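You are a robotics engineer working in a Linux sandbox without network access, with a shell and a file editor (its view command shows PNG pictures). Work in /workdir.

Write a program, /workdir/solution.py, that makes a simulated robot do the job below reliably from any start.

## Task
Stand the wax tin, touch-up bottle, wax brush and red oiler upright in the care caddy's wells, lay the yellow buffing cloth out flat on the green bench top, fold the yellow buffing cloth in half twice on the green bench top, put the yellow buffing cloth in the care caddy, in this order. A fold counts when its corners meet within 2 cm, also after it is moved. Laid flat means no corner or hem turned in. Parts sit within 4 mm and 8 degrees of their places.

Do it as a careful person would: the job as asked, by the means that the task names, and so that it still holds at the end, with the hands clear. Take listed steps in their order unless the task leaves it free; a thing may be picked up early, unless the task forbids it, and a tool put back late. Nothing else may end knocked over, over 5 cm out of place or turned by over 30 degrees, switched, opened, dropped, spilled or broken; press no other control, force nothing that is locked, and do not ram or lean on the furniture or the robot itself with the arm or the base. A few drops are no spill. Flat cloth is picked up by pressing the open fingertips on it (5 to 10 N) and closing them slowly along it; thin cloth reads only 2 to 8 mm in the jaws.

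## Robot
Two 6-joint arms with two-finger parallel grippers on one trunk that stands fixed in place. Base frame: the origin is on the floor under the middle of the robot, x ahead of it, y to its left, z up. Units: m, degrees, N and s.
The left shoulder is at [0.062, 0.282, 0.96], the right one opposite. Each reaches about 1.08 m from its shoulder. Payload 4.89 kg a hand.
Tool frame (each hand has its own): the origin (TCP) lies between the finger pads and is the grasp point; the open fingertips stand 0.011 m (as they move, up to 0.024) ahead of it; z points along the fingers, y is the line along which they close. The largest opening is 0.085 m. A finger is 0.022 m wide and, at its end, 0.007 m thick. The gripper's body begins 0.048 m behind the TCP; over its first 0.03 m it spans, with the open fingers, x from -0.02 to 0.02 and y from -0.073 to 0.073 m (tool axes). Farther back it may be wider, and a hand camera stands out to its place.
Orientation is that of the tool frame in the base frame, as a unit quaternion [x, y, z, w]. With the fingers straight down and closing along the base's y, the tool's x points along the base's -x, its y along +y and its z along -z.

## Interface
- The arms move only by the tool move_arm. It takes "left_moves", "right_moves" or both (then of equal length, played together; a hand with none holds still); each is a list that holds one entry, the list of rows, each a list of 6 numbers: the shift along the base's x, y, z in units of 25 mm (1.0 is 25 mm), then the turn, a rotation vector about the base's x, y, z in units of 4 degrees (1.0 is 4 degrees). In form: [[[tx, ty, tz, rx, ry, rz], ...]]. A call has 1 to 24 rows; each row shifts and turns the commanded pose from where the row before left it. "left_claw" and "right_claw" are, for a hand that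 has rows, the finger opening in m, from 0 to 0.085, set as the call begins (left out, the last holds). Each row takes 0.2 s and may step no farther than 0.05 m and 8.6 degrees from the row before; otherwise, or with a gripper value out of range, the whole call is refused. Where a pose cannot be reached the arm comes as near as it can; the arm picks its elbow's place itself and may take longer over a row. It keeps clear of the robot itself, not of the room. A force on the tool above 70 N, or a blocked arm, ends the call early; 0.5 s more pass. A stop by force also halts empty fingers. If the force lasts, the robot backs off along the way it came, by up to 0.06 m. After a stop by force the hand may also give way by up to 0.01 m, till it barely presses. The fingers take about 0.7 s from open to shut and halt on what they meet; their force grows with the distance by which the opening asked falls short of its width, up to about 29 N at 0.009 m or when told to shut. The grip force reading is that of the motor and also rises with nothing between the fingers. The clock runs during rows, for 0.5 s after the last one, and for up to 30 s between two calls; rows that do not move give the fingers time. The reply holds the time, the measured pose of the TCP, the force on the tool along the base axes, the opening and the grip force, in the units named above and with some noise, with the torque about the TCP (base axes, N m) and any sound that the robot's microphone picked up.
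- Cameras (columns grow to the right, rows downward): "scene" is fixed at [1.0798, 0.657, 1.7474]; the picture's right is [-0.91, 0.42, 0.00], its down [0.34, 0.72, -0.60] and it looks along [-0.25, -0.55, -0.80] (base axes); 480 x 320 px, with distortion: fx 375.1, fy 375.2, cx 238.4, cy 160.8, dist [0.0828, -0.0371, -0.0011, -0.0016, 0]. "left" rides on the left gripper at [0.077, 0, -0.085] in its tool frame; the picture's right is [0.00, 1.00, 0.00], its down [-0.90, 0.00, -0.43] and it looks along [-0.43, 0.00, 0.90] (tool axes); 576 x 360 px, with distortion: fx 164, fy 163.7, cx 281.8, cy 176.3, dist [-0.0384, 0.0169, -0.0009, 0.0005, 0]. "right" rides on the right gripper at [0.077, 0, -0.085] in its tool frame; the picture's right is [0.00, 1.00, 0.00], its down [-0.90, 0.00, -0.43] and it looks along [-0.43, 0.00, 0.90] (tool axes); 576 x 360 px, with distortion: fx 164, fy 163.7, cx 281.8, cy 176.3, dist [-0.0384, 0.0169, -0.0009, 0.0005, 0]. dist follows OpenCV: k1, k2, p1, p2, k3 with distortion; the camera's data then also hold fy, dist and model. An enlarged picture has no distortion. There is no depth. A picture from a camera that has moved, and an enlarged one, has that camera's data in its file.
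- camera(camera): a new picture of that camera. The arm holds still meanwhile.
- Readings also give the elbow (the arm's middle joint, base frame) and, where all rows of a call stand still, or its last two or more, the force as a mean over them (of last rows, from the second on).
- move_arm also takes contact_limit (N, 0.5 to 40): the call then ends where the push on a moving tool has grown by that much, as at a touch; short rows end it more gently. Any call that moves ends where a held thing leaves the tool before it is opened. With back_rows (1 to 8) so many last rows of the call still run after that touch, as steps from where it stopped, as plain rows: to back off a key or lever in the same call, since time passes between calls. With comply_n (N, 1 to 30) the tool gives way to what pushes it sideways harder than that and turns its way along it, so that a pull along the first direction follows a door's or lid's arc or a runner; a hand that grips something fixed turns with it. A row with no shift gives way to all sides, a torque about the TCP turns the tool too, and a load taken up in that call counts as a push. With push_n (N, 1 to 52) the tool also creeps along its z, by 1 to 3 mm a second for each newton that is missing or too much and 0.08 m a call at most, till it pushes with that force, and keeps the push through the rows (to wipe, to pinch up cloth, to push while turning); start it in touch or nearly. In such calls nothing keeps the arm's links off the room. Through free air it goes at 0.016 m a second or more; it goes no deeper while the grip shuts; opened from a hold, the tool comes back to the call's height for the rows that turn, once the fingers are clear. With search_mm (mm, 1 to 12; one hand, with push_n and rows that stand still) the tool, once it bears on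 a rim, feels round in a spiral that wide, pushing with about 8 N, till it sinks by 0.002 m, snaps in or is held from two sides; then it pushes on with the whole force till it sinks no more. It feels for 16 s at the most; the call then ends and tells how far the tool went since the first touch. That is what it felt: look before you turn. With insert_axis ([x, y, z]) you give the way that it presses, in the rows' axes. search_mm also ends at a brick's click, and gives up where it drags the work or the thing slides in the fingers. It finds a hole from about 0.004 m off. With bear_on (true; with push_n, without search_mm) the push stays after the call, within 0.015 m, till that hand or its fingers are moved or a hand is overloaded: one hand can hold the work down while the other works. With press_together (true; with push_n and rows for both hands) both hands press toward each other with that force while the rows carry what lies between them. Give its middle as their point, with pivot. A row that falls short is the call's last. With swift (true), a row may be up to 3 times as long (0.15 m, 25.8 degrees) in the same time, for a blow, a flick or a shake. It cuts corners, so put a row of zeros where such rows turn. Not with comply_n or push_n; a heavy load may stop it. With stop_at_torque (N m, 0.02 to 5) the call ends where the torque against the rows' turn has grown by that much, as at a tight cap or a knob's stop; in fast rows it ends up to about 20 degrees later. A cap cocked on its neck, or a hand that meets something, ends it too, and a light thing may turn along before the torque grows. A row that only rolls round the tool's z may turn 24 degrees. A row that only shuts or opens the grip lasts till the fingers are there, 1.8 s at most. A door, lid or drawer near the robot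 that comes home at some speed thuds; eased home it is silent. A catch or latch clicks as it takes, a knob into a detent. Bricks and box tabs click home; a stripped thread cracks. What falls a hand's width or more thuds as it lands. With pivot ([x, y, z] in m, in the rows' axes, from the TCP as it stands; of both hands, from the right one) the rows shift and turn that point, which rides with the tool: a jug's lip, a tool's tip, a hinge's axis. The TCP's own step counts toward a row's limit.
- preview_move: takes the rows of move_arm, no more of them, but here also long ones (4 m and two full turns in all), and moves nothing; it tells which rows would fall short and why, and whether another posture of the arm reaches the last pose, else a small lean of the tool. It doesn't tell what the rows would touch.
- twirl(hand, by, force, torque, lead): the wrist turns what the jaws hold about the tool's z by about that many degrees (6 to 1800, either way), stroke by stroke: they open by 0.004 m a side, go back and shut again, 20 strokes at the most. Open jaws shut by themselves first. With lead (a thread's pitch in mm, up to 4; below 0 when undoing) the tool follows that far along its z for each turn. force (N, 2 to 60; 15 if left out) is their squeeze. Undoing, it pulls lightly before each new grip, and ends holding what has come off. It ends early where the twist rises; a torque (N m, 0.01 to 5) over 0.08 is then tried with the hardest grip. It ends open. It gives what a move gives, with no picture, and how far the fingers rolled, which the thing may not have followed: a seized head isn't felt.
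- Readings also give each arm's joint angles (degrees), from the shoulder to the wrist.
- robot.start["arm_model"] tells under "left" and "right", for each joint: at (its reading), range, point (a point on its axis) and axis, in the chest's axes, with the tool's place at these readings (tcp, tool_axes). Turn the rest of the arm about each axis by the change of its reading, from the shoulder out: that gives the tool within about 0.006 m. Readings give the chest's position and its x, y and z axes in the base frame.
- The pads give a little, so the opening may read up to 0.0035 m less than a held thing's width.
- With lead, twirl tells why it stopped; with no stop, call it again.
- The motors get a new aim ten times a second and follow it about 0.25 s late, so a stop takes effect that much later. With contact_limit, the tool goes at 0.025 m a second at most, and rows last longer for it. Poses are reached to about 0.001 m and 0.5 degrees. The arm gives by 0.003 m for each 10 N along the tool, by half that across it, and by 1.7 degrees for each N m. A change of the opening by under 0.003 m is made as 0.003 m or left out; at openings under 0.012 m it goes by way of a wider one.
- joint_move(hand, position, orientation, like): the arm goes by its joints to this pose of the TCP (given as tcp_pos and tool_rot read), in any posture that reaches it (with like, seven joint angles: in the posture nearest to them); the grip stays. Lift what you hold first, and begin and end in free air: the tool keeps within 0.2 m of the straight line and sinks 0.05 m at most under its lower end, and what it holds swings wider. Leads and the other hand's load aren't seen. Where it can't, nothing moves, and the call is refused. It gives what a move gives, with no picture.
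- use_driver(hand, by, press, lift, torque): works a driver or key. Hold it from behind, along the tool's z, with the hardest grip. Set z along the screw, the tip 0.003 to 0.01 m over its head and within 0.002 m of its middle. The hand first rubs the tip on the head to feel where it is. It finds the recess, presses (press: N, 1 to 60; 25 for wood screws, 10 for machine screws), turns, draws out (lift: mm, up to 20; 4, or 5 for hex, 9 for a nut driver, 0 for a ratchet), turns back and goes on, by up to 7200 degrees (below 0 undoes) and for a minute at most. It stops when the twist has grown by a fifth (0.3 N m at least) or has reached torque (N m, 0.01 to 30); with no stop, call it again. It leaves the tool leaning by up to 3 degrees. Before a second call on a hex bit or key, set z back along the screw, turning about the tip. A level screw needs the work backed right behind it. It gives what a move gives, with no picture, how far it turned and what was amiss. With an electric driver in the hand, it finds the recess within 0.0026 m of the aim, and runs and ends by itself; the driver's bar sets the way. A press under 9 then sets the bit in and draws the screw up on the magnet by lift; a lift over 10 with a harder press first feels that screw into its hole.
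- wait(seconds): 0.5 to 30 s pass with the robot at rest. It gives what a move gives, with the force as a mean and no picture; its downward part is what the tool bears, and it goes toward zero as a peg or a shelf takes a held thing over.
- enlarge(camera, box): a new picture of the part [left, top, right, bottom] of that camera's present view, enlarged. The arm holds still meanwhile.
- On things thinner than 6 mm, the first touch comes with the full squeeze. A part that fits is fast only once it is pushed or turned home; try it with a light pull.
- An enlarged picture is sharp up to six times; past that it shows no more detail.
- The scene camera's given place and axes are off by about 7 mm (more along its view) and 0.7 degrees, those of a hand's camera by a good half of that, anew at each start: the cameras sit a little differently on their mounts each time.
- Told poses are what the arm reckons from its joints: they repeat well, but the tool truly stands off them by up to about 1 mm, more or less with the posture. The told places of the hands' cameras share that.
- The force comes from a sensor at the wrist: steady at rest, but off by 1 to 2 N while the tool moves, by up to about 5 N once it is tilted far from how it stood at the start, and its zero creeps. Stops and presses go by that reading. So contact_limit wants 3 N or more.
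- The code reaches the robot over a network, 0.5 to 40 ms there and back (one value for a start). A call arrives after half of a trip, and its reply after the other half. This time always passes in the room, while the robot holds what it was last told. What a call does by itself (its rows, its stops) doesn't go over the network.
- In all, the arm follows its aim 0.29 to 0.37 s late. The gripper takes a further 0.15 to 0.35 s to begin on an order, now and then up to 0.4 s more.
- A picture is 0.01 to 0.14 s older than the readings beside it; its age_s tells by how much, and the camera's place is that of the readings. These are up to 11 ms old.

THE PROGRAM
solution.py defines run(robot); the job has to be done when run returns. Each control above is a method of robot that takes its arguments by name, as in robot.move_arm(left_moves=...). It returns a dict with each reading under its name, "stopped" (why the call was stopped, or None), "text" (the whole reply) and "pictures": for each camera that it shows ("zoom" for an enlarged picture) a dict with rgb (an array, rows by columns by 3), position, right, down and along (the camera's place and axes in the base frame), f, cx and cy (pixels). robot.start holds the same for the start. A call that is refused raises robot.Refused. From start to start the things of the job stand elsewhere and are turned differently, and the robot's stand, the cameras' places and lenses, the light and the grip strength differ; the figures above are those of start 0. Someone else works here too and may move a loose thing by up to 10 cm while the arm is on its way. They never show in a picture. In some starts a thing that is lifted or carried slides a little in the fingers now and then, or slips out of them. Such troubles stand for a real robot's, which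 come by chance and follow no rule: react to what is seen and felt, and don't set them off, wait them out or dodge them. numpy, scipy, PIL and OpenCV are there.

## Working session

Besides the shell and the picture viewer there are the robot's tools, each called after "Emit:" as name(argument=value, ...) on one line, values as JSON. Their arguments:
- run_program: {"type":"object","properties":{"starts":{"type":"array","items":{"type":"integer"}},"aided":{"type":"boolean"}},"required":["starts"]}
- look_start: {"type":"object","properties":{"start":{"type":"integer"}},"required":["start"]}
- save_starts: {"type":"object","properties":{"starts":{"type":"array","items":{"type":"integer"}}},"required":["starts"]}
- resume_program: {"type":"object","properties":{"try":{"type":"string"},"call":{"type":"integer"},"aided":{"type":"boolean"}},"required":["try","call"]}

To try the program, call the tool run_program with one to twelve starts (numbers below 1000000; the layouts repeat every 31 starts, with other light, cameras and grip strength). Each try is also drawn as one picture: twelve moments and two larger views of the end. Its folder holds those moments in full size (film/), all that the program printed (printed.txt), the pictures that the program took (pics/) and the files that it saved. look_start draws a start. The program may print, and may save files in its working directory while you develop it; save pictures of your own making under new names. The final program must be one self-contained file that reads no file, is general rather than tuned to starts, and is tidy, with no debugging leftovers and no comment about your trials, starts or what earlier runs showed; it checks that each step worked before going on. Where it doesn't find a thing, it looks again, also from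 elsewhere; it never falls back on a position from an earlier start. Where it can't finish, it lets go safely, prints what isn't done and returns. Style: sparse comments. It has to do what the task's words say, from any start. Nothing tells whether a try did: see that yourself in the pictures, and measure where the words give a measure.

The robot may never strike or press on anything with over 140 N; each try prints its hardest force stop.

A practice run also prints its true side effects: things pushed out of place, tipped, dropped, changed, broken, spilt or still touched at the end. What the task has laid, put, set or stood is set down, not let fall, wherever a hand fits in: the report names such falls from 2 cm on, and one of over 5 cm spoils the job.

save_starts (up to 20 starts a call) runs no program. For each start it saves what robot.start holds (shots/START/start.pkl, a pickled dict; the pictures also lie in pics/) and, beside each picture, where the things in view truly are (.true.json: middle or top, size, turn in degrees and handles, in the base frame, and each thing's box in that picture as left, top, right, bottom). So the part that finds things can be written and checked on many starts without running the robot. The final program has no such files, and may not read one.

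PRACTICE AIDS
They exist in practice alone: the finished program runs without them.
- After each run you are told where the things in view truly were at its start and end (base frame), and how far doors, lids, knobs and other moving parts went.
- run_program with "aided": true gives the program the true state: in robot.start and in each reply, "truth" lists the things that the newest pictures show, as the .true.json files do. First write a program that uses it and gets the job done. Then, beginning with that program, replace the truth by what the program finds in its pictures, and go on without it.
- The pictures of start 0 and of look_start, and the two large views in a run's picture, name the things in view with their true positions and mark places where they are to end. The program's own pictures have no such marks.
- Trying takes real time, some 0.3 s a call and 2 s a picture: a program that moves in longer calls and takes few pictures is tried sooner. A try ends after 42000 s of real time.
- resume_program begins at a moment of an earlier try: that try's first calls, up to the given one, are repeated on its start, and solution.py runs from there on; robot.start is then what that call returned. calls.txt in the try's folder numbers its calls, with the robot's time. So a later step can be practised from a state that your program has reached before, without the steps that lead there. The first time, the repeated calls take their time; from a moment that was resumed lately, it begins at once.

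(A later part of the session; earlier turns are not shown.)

```bash
cd /workdir; cat src/e_see.py src/f_items.py
```

```text
# ---------------------------------------------------------------- finding things

# outlines from foot to top: height and radius in mm, and the colour from there on
SHAPES = {
    'wax tin': ((6, 28, 'brown'), (29, 28, None), (41, 28, 'white'), (41, 23, 'lid'), (41, 0, None)),
    'touch-up bottle': ((1, 18, 'white'), (21, 18, 'navy'), (56, 18, 'white'), (65, 14.5, None), (68, 11.3, 'navy'),
                        (86, 11.3, 'navy'), (86, 0, None)),
    'wax brush': ((1, 13, 'brown'), (22, 13, 'brown'), (34, 10.5, 'brown'), (45, 12, 'gold'), (58, 11.7, 'tan'),
                  (76, 13.5, 'tan'), (83, 9, 'tan'), (83, 0, None)),
    'red oiler': ((1, 11, 'red'), (46, 11, 'red'), (53, 7, 'white'), (61, 7, 'white'), (63, 2.5, 'white'), (84, 1.5, None)),
}


def climb(score, start, step, rounds):
    """Search ever finer grids round the best point so far; gives the point and its score."""
    offsets = grid(*[span(2, 1) if s else [0] for s in step]).reshape(-1, len(step)) * step
    for k in range(rounds):
        values = score(start + offsets / 2 ** k)
        start = start + offsets[np.argmax(values)] / 2 ** k
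    return start, values.max()


def hidden(world, view, name, middle):
    """The pixels in which other items stand before an item with a given middle."""
    mask = np.zeros(view.size[::-1], np.uint8)
    for other, foot in world.feet.items():
        if other != name and world.axes[other] is UP and norm((foot - view.pos)[:2]) < norm((middle - view.pos)[:2]):
            rings = [foot + (z * UP + (r + 1) * heading(np.arange(0, 360, 30))) / 1000 for z, r, _ in SHAPES[other]]
            for pair in zip(rings, rings[1:]):
                uv = view.px(np.vstack(pair))
                if uv.min() > -1e4:
                    cv2.fillConvexPoly(mask, cv2.convexHull(uv.astype(np.int32)), 1)
    return mask > 0


def likeness(view, name, fine):
    """A function that tells how much the picture looks like an item with given feet and axes."""
    images = {colour: np.where(view.hidden, np.float32(.4), view.match(colour)) for _, _, colour in SHAPES[name] if colour}
    around = np.radians(np.arange(0, 360, 45 / fine))[:, None]
    along = (np.arange(2 * fine) + .5)[:, None, None] / (2 * fine)

    def score(feet, axes, floor):
        feet, axes = feet[:, None, None], np.broadcast_to(axes, feet.shape)[:, None, None]
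        side = unit(np.cross(axes, view.pos - feet))
        out = np.cos(around) * np.cross(side, axes) + np.sin(around) * side
        total = weights = 1e-9
        for (z0, r0, colour), (z1, r1, _) in zip(SHAPES[name], SHAPES[name][1:]):
            if colour:
                radius, centre = (r0 + along * (r1 - r0)) / 1000, feet + (z0 + along * (z1 - z0)) * axes / 1000
                P = centre + radius * out
                facing = ((out * (z1 - z0) + axes * (r0 - r1)) * unit(view.pos - P)).sum(-1)
                seen = np.maximum(facing, 0) * radius[..., 0] * view.shows(P) * (P[..., 2] > np.reshape(floor, (-1, 1, 1)))
                share = (seen * sample(images[colour], view.px(P))).sum((1, 2)) / (seen.sum((1, 2)) + 1e-9)
                beside = sample(images[colour], view.px(centre + (radius + .0015) * side * vec([1], [-1]))).mean((1, 2))
                weight = seen.mean((1, 2)) ** .7
                total += weight * np.log(share * (1 - .7 * beside * (z1 - z0 > 8)) + .1)
                weights += weight
        return np.where(weights > 1e-6, np.exp(total / weights) - .1, 0)

    return score


def bench_green(view):
    points = grid(np.arange(.66, 1.2, .01), np.arange(-.45, .35, .01), [BENCH_Z]).reshape(-1, 3)
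    tints = sample(view.tints() + view.green, view.px(points[view.shows(points)]))
    return np.median(tints[norm((tints - np.median(tints, 0))[:, :2]) < .1], 0)


def seen_as(views, colour, points):
    """How well each picture shows a colour at the points; nan where it doesn't show them."""
    return np.array([np.where(view.shows(points), sample(view.match(colour), view.px(points)), np.nan) for view in views])


def find_bench(world, views):
    x, y = np.arange(.45, .95, .001), np.arange(-.3, .7, .001)
    green = np.nan_to_num(np.fmax.reduce(seen_as(views, 'green', grid(x, y, [BENCH_Z])[:, :, 0])))
    world.front = x[np.argmax(gaussian_filter1d(green[:, y < .3].mean(1), 3, order=1))]
    world.left = y[np.argmin(gaussian_filter1d(green[x > world.front].mean(0), 3, order=1))]
    world.back, world.right = world.front + BENCH_SIZE[0], world.left - BENCH_SIZE[1]
    return np.median(green[x > world.front][:, y < world.left]) > .5


def caddy_edges():
    """Points on the caddy's outline, then on the rims of its hollows, and the way off the wood at each."""
    points, outward = [], []
    for middle, half, sign in ((vec(0, 0), CADDY_HALF, 1), (vec(0, TRAY_ROW), vec(TRAY_HALF, TRAY_HALF), -1)):
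        for normal in heading(vec(0, 90, 180, 270))[:, :2]:
            points.append(middle + half * (normal + span(.96, .08)[:, None] * normal[::-1]))
            outward.append(np.tile(sign * normal, (len(points[-1]), 1)))
    for item in ITEMS.values():
        outward.append(-heading(np.arange(0, 360, 20))[:, :2])
        points.append((item.well, WELL_ROW) - item.bore * outward[-1])
    return np.vstack(points), np.vstack(outward)


def caddy_points(caddies, local, z):
    """Base-frame places of points in the caddy's axes, for each of several poses."""
    x, y, yaw = caddies.T[:, :, None]
    return np.stack([x, y, 0 * x], -1) + local[:, :1] * heading(yaw) + local[:, 1:] * heading(yaw + 90) + np.c_[z] * UP


def fit_caddy(view, caddy, focus=None):
    """Lay the caddy's edges on those of the picture, above all the ones near a focus."""
    local, outward = caddy_edges()
    outer = (np.abs(local) - CADDY_HALF).max(1) > -.001
    outward = caddy_points(caddy[None] * (0, 0, 1), outward, 0)[0]
    facing = (outward * (view.pos - caddy_points(caddy[None], local, 0)[0])).sum(1) > 0
    z = np.where(outer & facing, BENCH_Z, RIM_Z) - .002  # edges show a little low
    points = caddy_points(caddy[None], local, z)[0]
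    normals = image_normals(view, points, np.cross(outward, UP))
    weights = view.shows(points) * (1. if focus is None else .1 + np.exp(-norm(points - focus) / .06))
    channels = np.where(outer[:, None], (2.5, 0, 0), (0, 0, 1.5))
    pixels = view.focal[0] / norm(points - view.pos)[:, None]
    for blur, step in ((.003, .005), (.001, .0012), (.0003, .0004)):
        image = view.tints(max(.6 * blur * np.median(pixels), .6))
        across = normals * np.maximum(blur * pixels, 1.2)

        def contrast(caddies):
            uv = view.px(caddy_points(caddies, local, z))
            steps = ((sample(image, uv - across, np.nan) - sample(image, uv + across, np.nan)) * channels).sum(-1)
            return np.nan_to_num(steps / (abs(steps) + .5)) @ weights / (weights.sum() + 1e-9)

        caddy, score = climb(contrast, caddy, vec(step, step, 400 * step), 2)
    return caddy, score


def find_caddy(world, views):
    x, y = np.arange(world.front, world.back, .005), np.arange(world.right, world.left - .02, .005)
    points = grid(x, y, [RIM_Z - .008])[:, :, 0]
    wood = np.nan_to_num(seen_as(views, 'wood', points) - seen_as(views, 'green', points))
    wood = np.average(wood, 0, [norm(points - view.pos) ** -6 for view in views]).astype(np.float32)
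    offsets, best = grid(*[span(.22, .005)] * 2), (-np.inf,)
    for yaw in range(0, 180, 3):
        beyond = (np.abs(offsets @ np.c_[heading(yaw), heading(yaw + 90)][:2]) - CADDY_HALF).max(-1)
        stencil = ((beyond < 0) - 1. * ((beyond > 0) & (beyond < .03))).astype(np.float32)
        fit = cv2.filter2D(wood, -1, stencil, borderType=cv2.BORDER_CONSTANT)
        i, j = np.unravel_index(np.argmax(fit), fit.shape)
        best = max(best, (fit[i, j], x[i], y[j], yaw))
    rough = vec(*best[1:])
    view = min(views, key=lambda view: norm(view.pos[:2] - rough[:2]))
    caddy, score = max((fit_caddy(view, rough + (0, 0, half)) for half in (0, 180)), key=lambda fit: fit[1])
    note('   caddy', caddy.round(4), round(score, 2))  #DEV
    if score > .3:
        world.caddy = caddy
    return score > .3


def ground(world, name, points):
    """The height at which an item would stand at each point."""
    sunk = (world.tray_distance(points) < 0) | (norm((points - well(world, name))[..., :2]) < .005)
    return np.where(world.caddy_distance(points) > 0, BENCH_Z, np.where(sunk, FLOOR_Z, RIM_Z))


def agreement(views, name, fine):
    """The same as likeness for several pictures, of which the nearer count more."""
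    scores = [likeness(view, name, fine) for view in views]

    def score(feet, axes, floor):
        middles = feet + .03 * axes
        weights = np.array([view.shows(middles) / norm(middles - view.pos) ** 2 for view in views])
        return (weights * [score(feet, axes, floor) for score in scores]).sum(0) / (weights.sum(0) + 1e-9)

    return score


def search_standing(world, views, name, feet, fine):
    """The best of some places for a standing item, refined: its score, foot and axis."""
    likely = agreement(views, name, fine)

    def score(feet):
        feet[:, 2] = ground(world, name, feet)
        home = norm(feet - well(world, name)) < .005
        odds = np.where(home | (world.caddy_distance(feet) > ITEMS[name].radius / 2), 1, .7)
        return odds * likely(feet, UP, np.where(home, RIM_Z, BENCH_Z))

    foot, value = climb(score, feet[np.argmax(score(feet))], vec(.002, .002, 0), 4)
    foot[2] = ground(world, name, foot)
    return value, foot, UP


def search_lying(world, views, name, guesses, fine):
    """The same for an item that lies, or leans in its well; a guess is the x and y of its middle, its heading and its pitch."""
    radius, half = ITEMS[name].radius, ITEMS[name].height / 2
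    likely = agreement(views, name, fine)

    def placed(guesses):
        pitch, middles = np.radians(np.minimum(guesses[:, 3:], 75)), guesses[:, :3] * (1, 1, 0)
        axes = np.cos(pitch) * heading(guesses[:, 2]) + np.sin(pitch) * UP
        middles[:, 2] = ground(world, name, middles - np.sign(pitch) * half * axes) + radius + half * abs(axes[:, 2])
        feet = middles - half * axes
        leaning = (guesses[:, 3] > 25) & (norm((feet - well(world, name))[:, :2]) < .012)
        feet[leaning, 2] = RIM_Z - .005
        return feet, axes, leaning

    def score(guesses):
        feet, axes, leaning = placed(guesses)
        return likely(feet, axes, leaning * RIM_Z) * np.where(leaning, .9, 1 - abs(guesses[:, 3]) / 200)

    guess, value = climb(score, guesses[np.argmax(score(guesses))], vec(.003, .003, 6, 6), 3)
    return (value, *np.concatenate(placed(guess[None])[:2]))


def find_items(world, views):
    world.feet, world.axes, world.posts = {}, {}, {}
    for name in world.seated:
        world.place(name, well(world, name))

    def places(name, step, height):
        points = world.raster(step, [BENCH_Z]).reshape(-1, 3)
        points = points[np.fmax.reduce(seen_as(views, 'green', points + height * UP)) < .4]
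        return points[distance_to_posts(world, points, name) > ITEMS[name].radius - .004]

    for name in ('red oiler', 'touch-up bottle', 'wax tin', 'wax brush'):
        if name in world.seated:
            continue
        found = search_standing(world, views, name, np.vstack([places(name, .005, .03), well(world, name)]), 1)
        note('   item', name, found[1].round(4), round(found[0], 2), off_truth(None, name, *found[1:]))  #DEV
        if found[0] < .45:
            guesses = [(x, y, course, 0) for x, y, _ in places(name, .01, ITEMS[name].radius) for course in range(0, 360, 20)]
            guesses += [(*(well(world, name) + ITEMS[name].height / 2 * np.cos(np.radians(pitch)) * heading(course))[:2], course, pitch)
                        for course in range(0, 360, 15) for pitch in range(35, 80, 10)]
            lying = search_lying(world, views, name, np.array(guesses), 1)
            note('   lying', name, lying[1].round(4), lying[2].round(2), round(lying[0], 2), off_truth(None, name, *lying[1:]))  #DEV
            found = max(found, lying, key=lambda place: place[0])
        if found[0] > .2:
            world.place(name, *found[1:])
    points = world.raster(.015, BENCH_Z + np.arange(.005, .07, .01))
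    tops = np.where(np.fmin.reduce(seen_as(views, 'yellow', points)) > .3, points[..., 2], 0).max(-1)
    heap = (tops > 0) & (distance_to_posts(world, points[:, :, 0], None) > .006)
    world.posts['cloth'] = [(x, y, .01, top) for (x, y, _), top in zip(points[heap, 0], tops[heap])]


def look_over(rig):
    """Look over the bench with both hands, each time from other places, and find the caddy; gives the pictures."""
    world = rig.world
    rig.rise(SIDE, .14)
    for _ in range(3):
        world.surveys += 1
        middle = vec(.78, 0, 1.06) + .03 * heading(137 * world.surveys)
        views = []
        for offsets in ({'right': -.26, 'left': .26}, {'left': .46, 'right': 0}):
            for hand, y in offsets.items():
                rig.reach(hand, (middle + (0, y, 0), tool(0, 8)), .085)
            for hand, y in offsets.items():
                views.append(rig.picture(hand, cube(above(middle + (.1, y, 0), .02), .31, .32, 0)))
                rig.green[hand] = views[-1].green = bench_green(views[-1])
                save('survey', rig, views[-1], hand=hand)  #DEV
        if find_bench(world, views) and find_caddy(world, views):
            return views
    raise Trouble('the bench and the caddy are not to be seen')


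def look_at_item(rig, hand, name, within):
    """Take a close look to place an item exactly; it has to be where it is thought to be."""
    world, foot, axis = rig.world, rig.world.feet[name], rig.world.axes[name]
    middle = foot + axis * ITEMS[name].height / 2
    view = rig.picture(hand, cube(middle, *np.maximum(abs(middle - foot), ITEMS[name].radius) + (.02, .02, 0)))
    view.hidden = hidden(world, view, name, middle)
    around = grid(span(.016, .004), span(.016, .004), [0]).reshape(-1, 3)
    if axis is UP:
        score, found, axis = search_standing(world, [view], name, foot + around, 3)
    else:
        guesses = [(x, y, azimuth(axis), 90 - angle(axis, UP)) for x, y, _ in middle + around]
        score, found, axis = search_lying(world, [view], name, np.array(guesses), 2)
    save('item', rig, view, hand=hand, name=name, guess=foot)  #DEV
    note('   look', name, ((found - foot) * 1000).round(1), round(score, 2), off_truth(rig, name, found, axis))  #DEV
    if score < .3 or norm(found - foot) > within:
        raise Trouble(f'the {name} is not where it was')
    world.place(name, found, axis)


def look_at_caddy(rig, hand, name):
    """Take a close look to place the caddy exactly, above all the well for an item."""
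    world = rig.world
    view = rig.picture(hand, caddy_points(world.caddy[None], cube(vec(0, 0), .125, .165), RIM_Z)[0])
    caddy, score = fit_caddy(view, world.caddy, well(world, name) + (RIM_Z - FLOOR_Z) * UP)
    save('caddy', rig, view, hand=hand, guess=world.caddy)  #DEV
< truncated lines 280-282 >
...raise Trouble('the caddy is not where it was')
    world.caddy = caddy
    for other in world.seated:
        world.place(other, well(world, other))


# ---------------------------------------------------------------- standing the items in their wells

Grip = namedtuple('Grip', 'hand lean foot')  # the lean that holds an item upright, and its foot in tool axes
Plan = namedtuple('Plan', 'cost grip height yaw_from yaw_to')
# where to feel for a well: at its middle, then on two rings, first along the camera's line of sight
PROBES = [(0, 0)] + [(.0017, a) for a in (0, 180, 60, 240, 120, 300)] + [(.0032, 180 * k + 30 * (k // 2)) for k in range(12)]


def opening(name, spare):
    return min(2 * ITEMS[name].radius + spare, .085)


def pad_pose(name, point, yaw, lean):
    """The pose that grips an item with the pads over a point and the fingertips' lowest edge level with it."""
    R = tool(yaw, lean)
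    pad = point + UP * (.011 * abs(R[2, 0]) + .012 * abs(R[2, 2]))
    return pad - R[:, 2] * (tip(opening(name, 0)) - .012), R


def grip_on(hand, pose, foot, axis):
    p, R = pose
    x, _, z = axis @ R
    return Grip(hand, np.degrees(np.arctan2(-x, -z)), (foot - p) @ R)


def grip_pose(grip, foot, yaw):
    R = tool(yaw, grip.lean)
    return foot - R @ grip.foot, R


def access_cost(world, hand, name, pose, spare):
    """How awkward it is to come down on an item with a pose; infinite if it can't be done."""
    if not (reachable(hand, pose) and reachable(hand, shifted(pose, .08 * UP), 12)):
        return np.inf
    room = min(world.clearance(arm_balls(hand, shifted(pose, z * UP), opening(name, spare)), [name]) for z in (0, .02))
    return 60 * max(.02 - room, 0) + max(30 - joints(hand, pose)[2], 0) / 40 if room > .003 else np.inf


def grip_yaws(world, name, grip, foot, spare):
    """(cost, yaw) for each heading at which a grip suits an item that stands at a place."""
    middle = radial(grip.hand, foot)
    options = [(access_cost(world, grip.hand, name, grip_pose(grip, foot, middle + offset), spare) + abs(offset) / 600, middle + offset)
               for offset in range(-160, 161, 10)]
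    return [option for option in options if option[0] < np.inf]


def plan_carry(world, hand, name, goal):
    best = Plan(np.inf, None, 0, 0, 0)
    for lean in (0, 8, -8, 15, -15, 22, -22, 28, -28, 35, -35):
        for rank, height in enumerate(ITEMS[name].grips):
            cost = abs(lean) / 22 + .3 * rank
            if cost < best.cost:
                grip = grip_on(hand, pad_pose(name, height * UP, 0, lean), 0 * UP, UP)
                here = grip_yaws(world, name, grip, world.feet[name], .028)
                there = grip_yaws(world, name, grip, goal, .008) if here else []
                best = min([best] + [Plan(cost + a + b + abs(yaw_a - yaw_b) / 600, grip, height, yaw_a, yaw_b)
                                     for a, yaw_a in here for b, yaw_b in there], key=lambda plan: plan.cost)
    return best if best.grip else None


def free_spots(world, name, near, *more):
    """Places on the bench that are clear of everything and in reach of both hands, the best first."""
    spots = grid(world.front + np.arange(.05, .2, .025), np.arange(-.16, .21, .03), [BENCH_Z]).reshape(-1, 3)
    spots = np.vstack([spots, *more])
    room = np.minimum(distance_to_posts(world, spots, name), world.caddy_distance(spots))
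    return spots[np.argsort(norm(spots - near) + 20 * np.maximum(ITEMS[name].radius + .055 - room, 0))]


def low_routes(world, name, start, goal):
    """Ways for an item's foot that pass between the other things and little over the caddy, the best first."""
    radius = ITEMS[name].radius
    bends = grid(world.front + np.arange(.04, .6, .04), np.arange(world.right + .04, world.left, .04), [0]).reshape(-1, 3)
    bends = np.vstack([(start + goal) / 2, bends])
    t = np.linspace(0, 1, 17)[1:, None]
    routes = np.concatenate([start + t * (bends[:, None] - start), bends[:, None] + t * (goal - bends[:, None])], 1)
    room, beside = distance_to_posts(world, routes, name) - radius, world.caddy_distance(routes) - radius
    wanted = np.minimum(.035, .004 + .5 * np.minimum(norm((routes - start)[..., :2]), norm((routes - goal)[..., :2])))
    cost = (norm(np.diff(routes[..., :2], axis=1)) * (1 + (beside[:, 1:] < 0))).sum(1) + 10 * np.maximum(wanted - room, 0).max(1)
    routes[..., 2] = BENCH_Z + np.clip(.065 - .6 * beside, .015, .045)
    return [routes[i] for i in np.argsort(cost) if (room[i] > wanted[i] / 2).all()][:25]


def seen_grip(rig, name, grip):
    """How a held item sits in the fingers by now."""
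    p, R = rig.pose(grip.hand)
    view = rig.picture(grip.hand, p + cube(vec(0, 0, .01), .035, .035, .06) @ R.T)
    view.hidden = hidden(rig.world, view, name, p)
    likely, pad = likeness(view, name, 2), vec(0, 0, .011)

    def placed(changes):
        across, along, tilt = changes.T[:, :, None]
        T = Rotation.from_rotvec(tilt * vec(0, 1, 0), degrees=True)
        axes = T.apply(tool(0, grip.lean)[2])
        return p + (pad + T.apply(grip.foot - pad) + across * np.cross((0, 1, 0), axes) - along * axes) @ R.T, axes @ R.T

    def score(changes):
        return likely(*placed(changes), 0) - (changes[:, 0] / .014) ** 2 - np.minimum(abs(changes[:, 1:]) / (.2, 200), .06).sum(1)

    changes = grid(span(.002, .002), np.arange(-.006, .043, .003), span(48, 8)).reshape(-1, 3)
    change, value = climb(score, changes[np.argmax(score(changes))], vec(.001, .001, 3), 2)
    foot, axis = np.concatenate(placed(change[None]))
    save('held', rig, view, hand=grip.hand, name=name, grip=tuple(grip))  #DEV
    if norm(change * (1000, 1000, 1)) > 4.5 or value < .25: note('   held', (change * (1000, 1000, 1)).round(1), round(value, 2), 'w %.4f' % rig.width(grip.hand), off_truth(rig, name, foot, axis))  #DEV
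    return grip_on(grip.hand, (p, R), foot, axis)


def check_grip(rig, name, grip, width):
    if abs(rig.width(grip.hand) - width) > .002 or norm(seen_grip(rig, name, grip).foot - grip.foot) > .006:
        raise Trouble(f'the {name} has slid in the fingers')


def close_on(rig, hand, name):
    rig.still({hand: 0})
    if not -.006 < rig.width(hand) - opening(name, 0) < .003:
        raise Trouble(f'the {name} is not in the hand')


def take(rig, name, plan):
    hand = plan.grip.hand

    def pose(height=plan.height):
        return shifted(grip_pose(plan.grip, rig.world.feet[name], plan.yaw_from), (height - plan.height) * UP)

    rig.park(OTHER[hand])
    rig.rise([hand], .12)
    rig.move({hand: [pose(.115)]}, claw={hand: opening(name, .028)})
    look_at_item(rig, hand, name, .012)
    rig.move({hand: [pose(ITEMS[name].height + .008)]}, skip=[name])
    if rig.move({hand: [pose()]}, skip=[name], touch=5):
        raise Trouble(f'the fingers met something over the {name}')
    before = rig.world.feet[name]
    look_at_item(rig, hand, name, .008)
    if norm(rig.world.feet[name] - before) < .004:
        rig.world.place(name, (2 * before + rig.world.feet[name]) / 3)
    rig.move({hand: [pose()]}, skip=[name])
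    close_on(rig, hand, name)


def bring(rig, name, plan, goal):
    """Carry the held item to over a goal, low between the other things or else over them, and watch it on the way."""
    hand, start, width = plan.grip.hand, rig.world.feet[name], rig.width(plan.grip.hand)
    high = [above(start + t * (goal - start), .1) for t in np.linspace(0, 1, 9)] + [above(goal, .045)]
    for route in low_routes(rig.world, name, start, goal) + [high]:
        feet = [above(start, route[0][2] - BENCH_Z), *route]
        way = np.r_[0, np.cumsum(norm(np.diff(feet, axis=0)[:, :2]))]
        turned = np.clip((way / (way[-1] + 1e-6) - .1) / .7, 0, 1)
        path = [grip_pose(plan.grip, foot, plan.yaw_from + t * (plan.yaw_to - plan.yaw_from)) for foot, t in zip(feet, turned)]
        if not rig.fault(rig.track({hand: path}, .12), skip=[name]):
            break
    else:
        raise Trouble(f'there is no way to carry the {name}')
    stages = (way[-1] - way) // .07
    for stage in np.unique(stages)[::-1]:
        rig.move({hand: [path[i] for i in np.flatnonzero(stages == stage)]}, .12, skip=[name])
        check_grip(rig, name, plan.grip, width)


def release(rig, name, hand, foot):
    rig.still({hand: opening(name, .01)})
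    rig.world.place(name, foot)
    rig.rise([hand], .12, skip=[name])


def set_down(rig, name, grip, spot, yaw):
    rig.move({grip.hand: [grip_pose(grip, spot - .008 * UP, yaw)]}, .02, skip=[name], touch=3)
    release(rig, name, grip.hand, spot)


def insert(rig, name, plan):
    """Lower the held item into its well; if it lands on the rim, lift it and try a little to the side."""
    hand, world = plan.grip.hand, rig.world
    for _ in range(3):
        aim = well(world, name)
        bring(rig, name, plan, aim)
        look_at_caddy(rig, hand, name)
        world.place(name, aim)
        plan = plan._replace(yaw_from=plan.yaw_to)
        if norm(well(world, name) - aim) < .008:
            break
    else:
        raise Trouble('the caddy does not stay put')
    width = rig.width(hand)
    for reach, course in PROBES:
        seat = grip_pose(plan.grip, well(world, name) + reach * heading(plan.yaw_to + course), plan.yaw_to)
        rig.move({hand: [shifted(seat, .025 * UP)]}, .08, skip=[name, 'caddy'])
        rig.move({hand: [shifted(seat, -.003 * UP)]}, .015, skip=[name, 'caddy'], touch=4)
        high = rig.pose(hand)[0][2] - seat[0][2]
        note('   down', name, (reach, course), round(1000 * high, 1))  #DEV
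        if high < .004:
            break
        rig.move({hand: [shifted(rig.pose(hand), (.025 - high) * UP)]}, .05, skip=[name, 'caddy'])
        check_grip(rig, name, plan.grip, width)
    else:
        raise Trouble(f'the {name} does not go into its well')
    release(rig, name, hand, well(world, name))
    look_at_caddy(rig, hand, name)
    world.place(name, well(world, name))
    look_at_item(rig, hand, name, .005)
    world.seated.add(name)


def put_back(rig, name, grip):
    """After a mishap: stand a held item on the bench and draw the hand back."""
    hand, world = grip.hand, rig.world
    for _ in range(4):
        if not .002 < rig.width(hand) < opening(name, .003):
            break
        with suppress(Trouble):
            grip = seen_grip(rig, name, grip)
            p, R = rig.pose(hand)
            foot, yaw = p + R @ grip.foot, rig.yaw(hand)
            world.place(name, foot)
            for spot in free_spots(world, name, foot, above(foot, 0))[:15]:
                yaws = [(cost + abs(other - yaw) / 100, other) for cost, other in grip_yaws(world, name, grip, spot, .008)]
                if yaws:
                    bring(rig, name, Plan(0, grip, 0, yaw, min(yaws)[1]), spot)
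                    return set_down(rig, name, grip, spot, min(yaws)[1])
    else:
        with suppress(Trouble):
            rig.move({hand: [shifted(rig.pose(hand), above(rig.tips(hand), .03) - rig.tips(hand))]}, skip=[name], touch=3)
    if rig.width(hand) > .002:
        rig.still({hand: max(rig.width(hand), opening(name, .01))})
    rig.rise([hand], .12, skip=[name])


def lying_pose(world, name, flip, slant):
    """Across the body of a lying item, the fingers slanting toward its foot."""
    foot, axis, item = world.feet[name], world.axes[name], ITEMS[name]
    return pad_pose(name, foot + item.grips[-1] * axis - min(item.radius - .002, .014) * UP, azimuth(flip * axis), -flip * slant)


def plan_righting(world, name):
    """Ways to take a lying item, each with where and at what heading to stand it, the best first."""
    options = []
    for hand, flip, slant in product(SIDE, (1, -1), range(-10, 51, 10)):
        pose = lying_pose(world, name, flip, slant)
        grip = grip_on(hand, pose, world.feet[name], world.axes[name])
        options.append((access_cost(world, hand, name, pose, .016) + abs(grip.lean) / 30, grip, (flip, slant)))
    for cost, grip, way in sorted(options, key=lambda option: option[0]):
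        for spot in free_spots(world, name, above((world.front, world.feet[name][1]), 0))[:6]:
            yaws = cost < np.inf and grip_yaws(world, name, grip, spot, .008)
            if yaws:
                yield grip, way, spot, min(yaws)[1]
                break


def stand_up(rig, name):
    """Take a lying item across its body, turn it upright and stand it on the bench."""
    world = rig.world
    rig.park(*SIDE)
    rig.still(dict.fromkeys(SIDE, opening(name, .016)))
    for grip, way, spot, yaw in plan_righting(world, name):
        hand, pose = grip.hand, lying_pose(world, name, *way)
        path = [shifted(pose, .11 * UP)] + [grip_pose(grip, above(spot, height), yaw) for height in (.1, .025)]
        if not rig.fault(rig.track({hand: path}, .12, {hand: pose}), skip=[name]):
            break
    else:
        raise Trouble(f'neither hand can stand the {name} up')
    note('RIGHTING', name, hand, way, spot.round(2), round(grip.lean), round(yaw))  #DEV
    rig.reach(hand, shifted(pose, .09 * UP), opening(name, .016))
    look_at_item(rig, hand, name, .02)
    pose = lying_pose(world, name, *way)
    rig.move({hand: [shifted(pose, z * UP) for z in (.08, 2 * ITEMS[name].radius + .005)]}, .1, skip=[name])
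    rig.move({hand: [pose]}, skip=[name], touch=4)
    grip = grip_on(hand, rig.pose(hand), world.feet[name], world.axes[name])
    try:
        close_on(rig, hand, name)
        rig.move({hand: path[:2]}, .12, skip=[name])
        grip = seen_grip(rig, name, grip)
        rig.move({hand: [grip_pose(grip, above(spot, .02), yaw)]}, .1, skip=[name])
        set_down(rig, name, grip, spot, yaw)
    except Trouble:
        put_back(rig, name, grip)
        raise


def stand_in_well(rig, name):
    world = rig.world
    for _ in range(12):
        if name in world.seated:
            return
        plan = None
        try:
            if name not in world.feet:
                raise Trouble(f'the {name} is not to be seen')
            if world.axes[name] is not UP:
                stand_up(rig, name)
                continue
            plan = plan_carry(world, 'right', name, well(world, name))
            note('ITEM', name, rig.n, plan and np.round([plan.grip.lean, *plan[2:]], 3).tolist())  #DEV
            if plan:
                take(rig, name, plan)
                insert(rig, name, plan)
                continue
            spot = free_spots(world, name, world.feet[name])[0]
            plan = plan_carry(world, 'left', name, spot)
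            if not plan:
                raise Trouble(f'neither hand can get at the {name}')
            take(rig, name, plan)
            bring(rig, name, plan, spot)
            set_down(rig, name, plan.grip, spot, plan.yaw_to)
        except Trouble as trouble:
            note('TROUBLE', trouble)  #DEV
            if plan:
                put_back(rig, name, plan.grip)
            find_items(world, look_over(rig))
    if name not in world.seated:
        raise Trouble(f'the {name} is not in its well')
```

```bash
cd /workdir; ls runs | tail -30; bash dev/cl.sh 030 | cut -c1-330
```

```text
016_start84
017_start83
018_start82
019_start83
020_start83
021_start83
022_start83
023_start83
024_start83
025_start83
026_start83
027_start83
028_start83
029_start83
030_start101
030_start103
030_start107
030_start108
030_start110
030_start115
030_start116
030_start117
030_start120
030_start122
030_start123
030_start94
031_start110
032_start110
032_start131
032_start132
== 101
 R0@97 o0.2  l4 H287 r2 H385 l3 T322 l2 T236 away 
 R1@167 o0.83 (1.2,0.67) l6 r2 T274 toward [336 335 338 336] b16 s1 a.999 B 
 R2@213 o1.0 [337 335 338 336] b17 s0 a1.000 (0.9,0.62) l3 r2 T275 away [338 319 336 314] b21 s5 a.941 B B 
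 R3@253 o0.96 [339 319 336 318] b7 s2 a.951 (1.5,0.66) l6 r2 T268 toward 
 R4@290 o1.0 [335 336 338 338] b4 s2 a1.006 
 FLAT o1.0 >first_f@292  [334 336 338 338] b4 s2 a1.005 l3/r3 >turn_st@309 7,15 >second_@322 3,16 g2.3 g2.3 >turn_st@360 13 >stow@368 14 g4.2 in tray -12 misfit 1.1 STOWED 16 real 1925 
== 103
 R0@97 o0.17  l6 H201 r6 H351 l4 H350 r4 H344 l5 T385 l3 T211 away 
 R1@206 o0.48  l5 H399 r4 T420 l3 T210 away 
 R2@258 o0.77 (4.6,0.66) l3 r3 T265 toward 
 R3@295 o1.0 [334 335 336 336] b3 s5 a.997 
 FLAT o1.0 >first_f@297  [334 335 336 336] b3 s5 a.996 l3/r3 >turn_st@314 3,9 >second_@327 3,10 g2.4 g2.4 >turn_st@365 12 >stow@373 13 g4.4 in tray -13 misfit 1.0 STOWED 14 real 2327 
== 107
 R0@119 o0.15  l8 H192 r7 H380 l7 T336 !end of cloth is not to be seen 
 R1@178 o0.27  l4 H413 r4 T397 !arms would meet at [0.68 0.03 0.85] 
 R2@219 o0.27  l4 H301 r4 H384 l3 T380 l8 T224 away 
 R3@290 o0.64 (7.2,0.79) l4 r3 T310 toward !cloth is not in view !cloth is not in view !cloth is not in view !cloth is not in view !cloth is not in view !cloth is not in view !cloth is not in view !cloth is not in view !cloth is not in view !cloth does not lie flat !cloth is not in view !cloth is not in view !cloth is not in vie
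== 108
 R0@81 o0.16  l5 H246 r5 H375 l3 T367 l4 T264 away 
 R1@152 o0.35  l4 H221 r4 H341 l2 H410 r3 T406 l4 T202 away 
 R2@243 o0.71 (3.3,0.65) l3 r4 T270 toward [336 330 334 336] b15 s8 a.987 B 
 R3@289 o1.0 [335 330 334 335] b14 s8 a.983 (0.2,0.61) l2 r2 T279 away 
 R4@315 o0.97 [334 315 335 319] b6 s5 a.942 (1.2,0.62) l3 r2 T267 toward 
 R5@352 o1.0 [334 337 337 337] b3 s4 a1.004 
 FLAT o1.0 >first_f@354  [334 337 337 337] b3 s4 a1.004 l3/r3 >turn_st@371 21,41 !cloth does not lie as it should 
 R0@378 o0.49  l3 H401 r2 T418 l4 T243 away 
 R1@430 o0.83 (3.8,0.66) l6 r2 T253 toward 
 R2@467 o0.97 [331 336 308 339] b8 s1 a.957 (1.4,0.61) l3 r4 T250 away 
 R3@493 o0.86 [345 306 306 296] b12 s16 a.860 (1.4,0.64) l5 r2 T280 toward [337 335 337 336] b11 s6 a1.000 B 
 R4@539 o1.0 [337 336 336 334] b10 s8 a.999 (1.0,0.62) l4 r2 T277 away [336 317 335 318] b8 s7 a.944 B 
 R5@574 o0.97 [336 318 335 318] b3 s8 a.945 (0.7,0.61) l2 r6 T269 toward 
 R6@611 o1.0 [340 337 336 337] b3 s1 a1.009 
 FLAT o1.0 >first_f@613  [340 337 335 337] b3 s1 a1.008 l3/r2 >turn_st@630 3,13 >second_@643 2,14 g2.4 g4.4 >turn_st@681 8 >stow@689 9 g4.4 in tray -13 misfit 0.6 STOWED 6 real 3902 
== 110
== 115
== 116
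 R0@79 o0.18  l9 H261 r2 H349 l4 H359 r3 H347 l3 T391 !end of cloth is not to be seen 
 R1@177 o0.47  l4 H413 r6 T371 l4 T209 away 
 R2@229 o0.63 (8.8,0.79) l7 r3 T326 l3 T231 away 
 R3@272 o0.88 [326 276 338 315] b8 s32 a.871 (1.3,0.63) l2 r2 T265 toward 
 R4@309 o1.0 [337 338 335 336] b3 s6 a1.003 
 FLAT o1.0 >first_f@311  [337 338 334 336] b3 s6 a1.001 l6/r5 >turn_st@328 2,22 >second_@341 2,20 g2.9 g2.4 >turn_st@379 10 >stow@387 10 g4.4 in tray -11 misfit 1.1 STOWED 12 real 2366 
== 117
 R0@85 o0.15  l12 H262 r11 H296 l7 !row 3 (left hand): held thing left tool; commanded p 
 R1@136 o0.36  l14 H332 r4 H382 l2 T391 l2 T220 away 
 R2@207 o0.84 (9.5,0.66) l4 r2 T246 toward 
 R3@247 o0.94 [333 308 333 319] b12 s18 a.924 (4.5,0.92) l2 r2 T263 away 
 R4@273 o0.91 [313 311 319 326] b3 s13 a.897 (0.7,0.61) l2 r2 T262 toward [338 313 323 339] b12 s24 a.943 B B 
 R5@324 o0.98 [341 339 313 324] b12 s25 a.949 (3.1,0.93) l2 r3 T266 away 
 R6@350 o0.95 [317 335 317 331] b3 s3 a.936 (-0.2,0.61) l2 r2 T281 toward 
 R7@387 o1.0 [336 331 331 333] b5 s8 a.981 
 FLAT o1.0 >first_f@389  [336 331 332 334] b4 s8 a.983 l3/r4 >turn_st@406 3,7 >second_@419 4,7 g2.9 g3.2 !touch-up bottle is not to be seen !touch-up bottle is not where it was !touch-up bottle is not where it was !touch-up bottle is not where it was !touch-up bottle is not where it was !touch-up bottle is not where it was !touc
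 R0@550 o0.28  !left hand cannot get at corner at [0.62 0.19 0.74] 
 R1@555 o0.28  !left hand cannot get at corner at [0.78 0.19 0.74] 
 R2@560 o0.28  !left hand cannot get at corner at [0.78 0.02 0.74] 
 R3@565 o0.28  !left hand cannot get at corner at [0.62 0.02 0.74] 
 R4@570 o0.28  !left hand cannot get at corner at [0.78 0.19 0.74] 
 R5@575 o0.28  !left hand cannot get at corner at [0.78 0.19 0.74] 
 R6@580 o0.28  !left hand cannot get at corner at [0.78 0.02 0.74] 
 R7@585 o0.28  !left hand cannot get at corner at [0.78 0.02 0.74] 
 R8@590 o0.28  !left hand cannot get at corner at [0.62 0.2  0.74] 
 R9@595 o0.28  !left hand cannot get at corner at [0.62 0.19 0.74] 
 R10@600 o0.28  !left hand cannot get at corner at [0.78 0.02 0.74] 
 R11@605 o0.28  !left hand cannot get at corner at [0.62 0.02 0.74] !cloth does not lie flat 
 R0@614 o0.28  !left hand cannot get at corner at [0.62 0.2  0.74] 
 R1@619 o0.28  !left hand cannot get at corner at [0.62 0.2  0.74] 
 R2@624 o0.28  !left hand cannot get at corner at [0.78 0.02 0.74] 
 R3@629 o0.28  !left hand cannot get at corner at [0.62 0.02 0.74] 
 R4@634 o0.28  !left hand cannot get at corner at [0.62 0.2  0.74] 
 R5@639 o0.28  !left hand cannot get at corner at [0.78 0.19 0.74] 
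 R6@644 o0.28  !left hand cannot get at corner at [0.78 0.02 0.74] 
 R7@649 o0.28  !left hand cannot get at corner at [0.62 0.02 0.74] 
 R8@654 o0.28  !left hand cannot get at corner at [0.78 0.19 0.74] 
 R9@659 o0.28  !left hand cannot get at corner at [0.78 0.19 0.74] 
 R10@664 o0.28  !left hand cannot get at corner at [0.62 0.02 0.74] 
 R11@669 o0.28  !left hand cannot get at corner at [0.78 0.02 0.74] !cloth does not lie flat 
 R0@678 o0.28  !left hand cannot get at corner at [0.78 0.19 0.74] 
 R1@683 o0.28  !left hand cannot get at corner at [0.78 0.19 0.74] 
 R2@688 o0.28  !left hand cannot get at corner at [0.78 0.02 0.74] 
 R3@693 o0.28  !left hand cannot get at corner at [0.62 0.02 0.74] 
 R4@698 o0.28  !left hand cannot get at corner at [0.78 0.19 0.74] 
 R5@703 o0.28  !left hand cannot get at corner at [0.78 0.19 0.74] 
 R6@708 o0.28  !left hand cannot get at corner at [0.78 0.02 0.74] 
 R7@713 o0.28  !left hand cannot get at corner at [0.62 0.02 0.74] 
 R8@718 o0.28  !left hand cannot get at corner at [0.62 0.2  0.74] 
 R9@723 o0.28  !left hand cannot get at corner at [0.78 0.19 0.74] 
 R10@728 o0.28  !left hand cannot get at corner at [0.78 0.02 0.74] 
 R11@733 o0.28  !left hand cannot get at corner at [0.62 0.02 0.74] !cloth does not lie flat real 2652 
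== 120
 R0@83 o0.18  l4 H359 r3 H402 l3 T387 l3 T199 away 
 R1@154 o0.8 (1.3,0.62) l3 r6 T226 toward 
 R2@191 o0.86 [293 335 283 335] b3 s2 a.856 (1.3,0.62) l3 r6 T224 away 
 R3@217 o0.8 (1.0,0.64) l4 r8 T246 toward 
 R4@254 o0.89 [337 277 338 307] b7 s23 a.872 (1.4,0.61) l3 r3 T240 away 
 R5@280 o0.87 (0.9,0.61) l3 r5 T242 toward 
 R6@317 o0.91 [338 303 336 298] b4 s2 a.897 (0.8,0.62) l3 r7 T242 away 
 R7@343 o0.85 (0.9,0.62) l7 r4 T244 toward 
 R8@380 o0.92 [301 338 301 337] b4 s2 a.900 (1.3,0.62) l7 r4 T244 away 
 R9@406 o0.87 (1.0,0.61) l3 r8 !row 2 (right hand): held thing left tool; commanded  
 R10@429 o0.59  l6 H301 r3 H335 l3 H378 r4 T385 l4 T231 away 
 R11@519 o0.71 (2.5,0.69) l3 r3 T264 toward !cloth does not lie flat [336 332 318 337] b9 s36 a.965 B 
 R0@570 o0.98 [337 332 317 337] b9 s36 a.965 (1.3,0.63) l3 r8 T272 toward 
 R1@607 o1.0 [336 337 334 335] b5 s6 a.996 
 FLAT o1.0 >first_f@609  [335 336 334 334] b5 s6 a.992 l3/r3 >turn_st@626 4,8 >second_@639 4,7 g2.6 g3.2 >turn_st@677 11 >stow@685 9 g4.5 in tray -16 misfit 1.0 STOWED 10 real 3907 
== 122
 R0@81 o0.18  l4 H288 r2 H425 l4 T389 l3 T256 away 
 R1@151 o0.66 (6.2,0.82) l2 r3 T422 l7 T222 away 
 R2@195 o0.84 (4.2,0.71) l2 r2 T263 toward 
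 R3@235 o0.94 [337 287 336 326] b6 s23 a.908 (1.6,0.64) l2 r2 T281 away 
 R4@261 o0.79 (-0.6,0.72) l3 r2 T277 toward 
 R5@301 o0.89 (1.6,0.64) l2 r0 r2 T277 away 
 R6@335 o0.76 (-0.0,0.72) l2 r3 T274 toward 
 R7@375 o0.85 (2.6,0.91) l2 r3 T278 away 
 R8@401 o0.95 [333 320 337 320] b4 s4 a.953 (-0.2,0.66) l2 r2 T273 toward 
 R9@441 o0.94 [346 263 337 347] b11 s52 a.909 (2.3,0.93) l2 r2 T266 away [345 328 316 335] b10 s19 a.962 B 
 R10@474 o0.98 [344 328 316 335] b10 s19 a.963 (0.0,0.66) l3 r2 T271 toward !right hand did not arrive 
 R11@516 o0.85 (3.2,0.91) l2 r2 T298 away !cloth does not lie flat 
 R0@547 o0.71 (-0.3,0.74) l3 r2 T277 toward 
 R1@587 o0.85 (1.9,0.64) l2 r2 T272 away 
 R2@613 o0.62 (0.3,0.76) l2 r2 T276 toward 
 R3@653 o0.95 [343 270 339 353] b15 s49 a.926 (2.2,0.65) l2 r2 T289 away 
 R4@679 o0.76 (-0.1,0.72) l7 r2 T275 toward 
 R5@719 o0.88 (1.2,0.64) l3 r2 T291 away 
 R6@745 o0.76 (0.7,0.73) l2 r4 T272 toward 
 R7@785 o0.87 (2.1,0.64) l2 r2 T291 away 
 R8@811 o0.67 (0.2,0.76) l3 r2 T276 toward 
 R9@851 o0.88 (2.4,0.64) l2 r2 T281 away 
 R10@877 o0.73 (4.3,0.73) l6 r2 T269 toward 
 R11@917 o0.85 (2.6,0.64) l2 r2 T293 away !cloth does not lie flat 
 R0@948 o0.7 (0.3,0.76) l3 r2 T276 toward 
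 R1@988 o0.83 (1.9,0.64) l2 r2 T273 away 
 R2@1014 o0.68 (0.5,0.75) l2 r2 T271 toward 
 R3@1054 o0.96 [343 285 337 343] b7 s35 a.937 (1.4,0.64) l2 r2 T280 away 
 R4@1080 o0.79 (-0.1,0.71) l3 r2 T277 toward 
 R5@1120 o0.86 (1.7,0.64) l2 r2 T280 away 
 R6@1146 o0.71 (0.4,0.74) l2 r5 T276 toward 
 R7@1186 o0.9 [341 261 339 322] b5 s35 a.872 (2.4,0.64) l0 l2 r2 T293 away 
 R8@1220 o0.75 (-0.3,0.74) l3 r2 T276 toward 
 R9@1260 o0.83 (0.8,0.64) l2 r2 T282 away 
 R10@1286 o0.73 (-0.1,0.74) l2 r2 T278 toward 
 R11@1326 o0.9 [338 271 338 315] b5 s23 a.875 (2.2,0.64) l0 l4 r2 T290 away !cloth does not lie flat 
 R0@1365 o0.69 (0.0,0.75) l3 r2 T276 toward 
 R1@1405 o0.88 (0.7,0.64) l2 r1 r2 T270 away 
 R2@1439 o0.71 (0.2,0.74) l6 r4 T279 toward 
 R3@1479 o0.9 [339 269 336 307] b5 s16 a.859 (1.5,0.64) l2 r2 T285 away 
 R4@1505 o0.73 (0.3,0.73) l3 r2 T275 toward 
 R5@1545 o0.86 (1.9,0.64) l2 r2 T275 away 
 R6@1571 o0.71 (0.1,0.73) l2 r2 T279 toward 
 R7@1611 o0.91 [339 279 335 305] b4 s13 a.872 (2.2,0.64) l2 r2 T282 away 
 R8@1637 o0.73 (4.1,0.75) l2 r3 T278 toward 
 R9@1677 o0.8 (1.9,0.64) l2 r2 T274 away 
 R10@1703 o0.64 (0.2,0.76) l5 r3 T280 toward 
 R11@1743 o0.92 [341 271 337 324] b5 s32 a.889 (1.9,0.64) l2 r2 T287 away !cloth does not lie flat real 9261 
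== 123
== 94
 R0@96 o0.16  l3 H300 r3 H391 l2 T398 l2 T232 away 
 R1@167 o0.66 (5.7,0.75) l2 r4 T287 toward !cloth is not in view !cloth is not in view !cloth is not in view !cloth is not in view !cloth is not in view !cloth is not in view !cloth is not in view !cloth is not in view !cloth is not in view !cloth is not in view !cloth is not in view !cloth does not lie flat !cloth is not in vie
```

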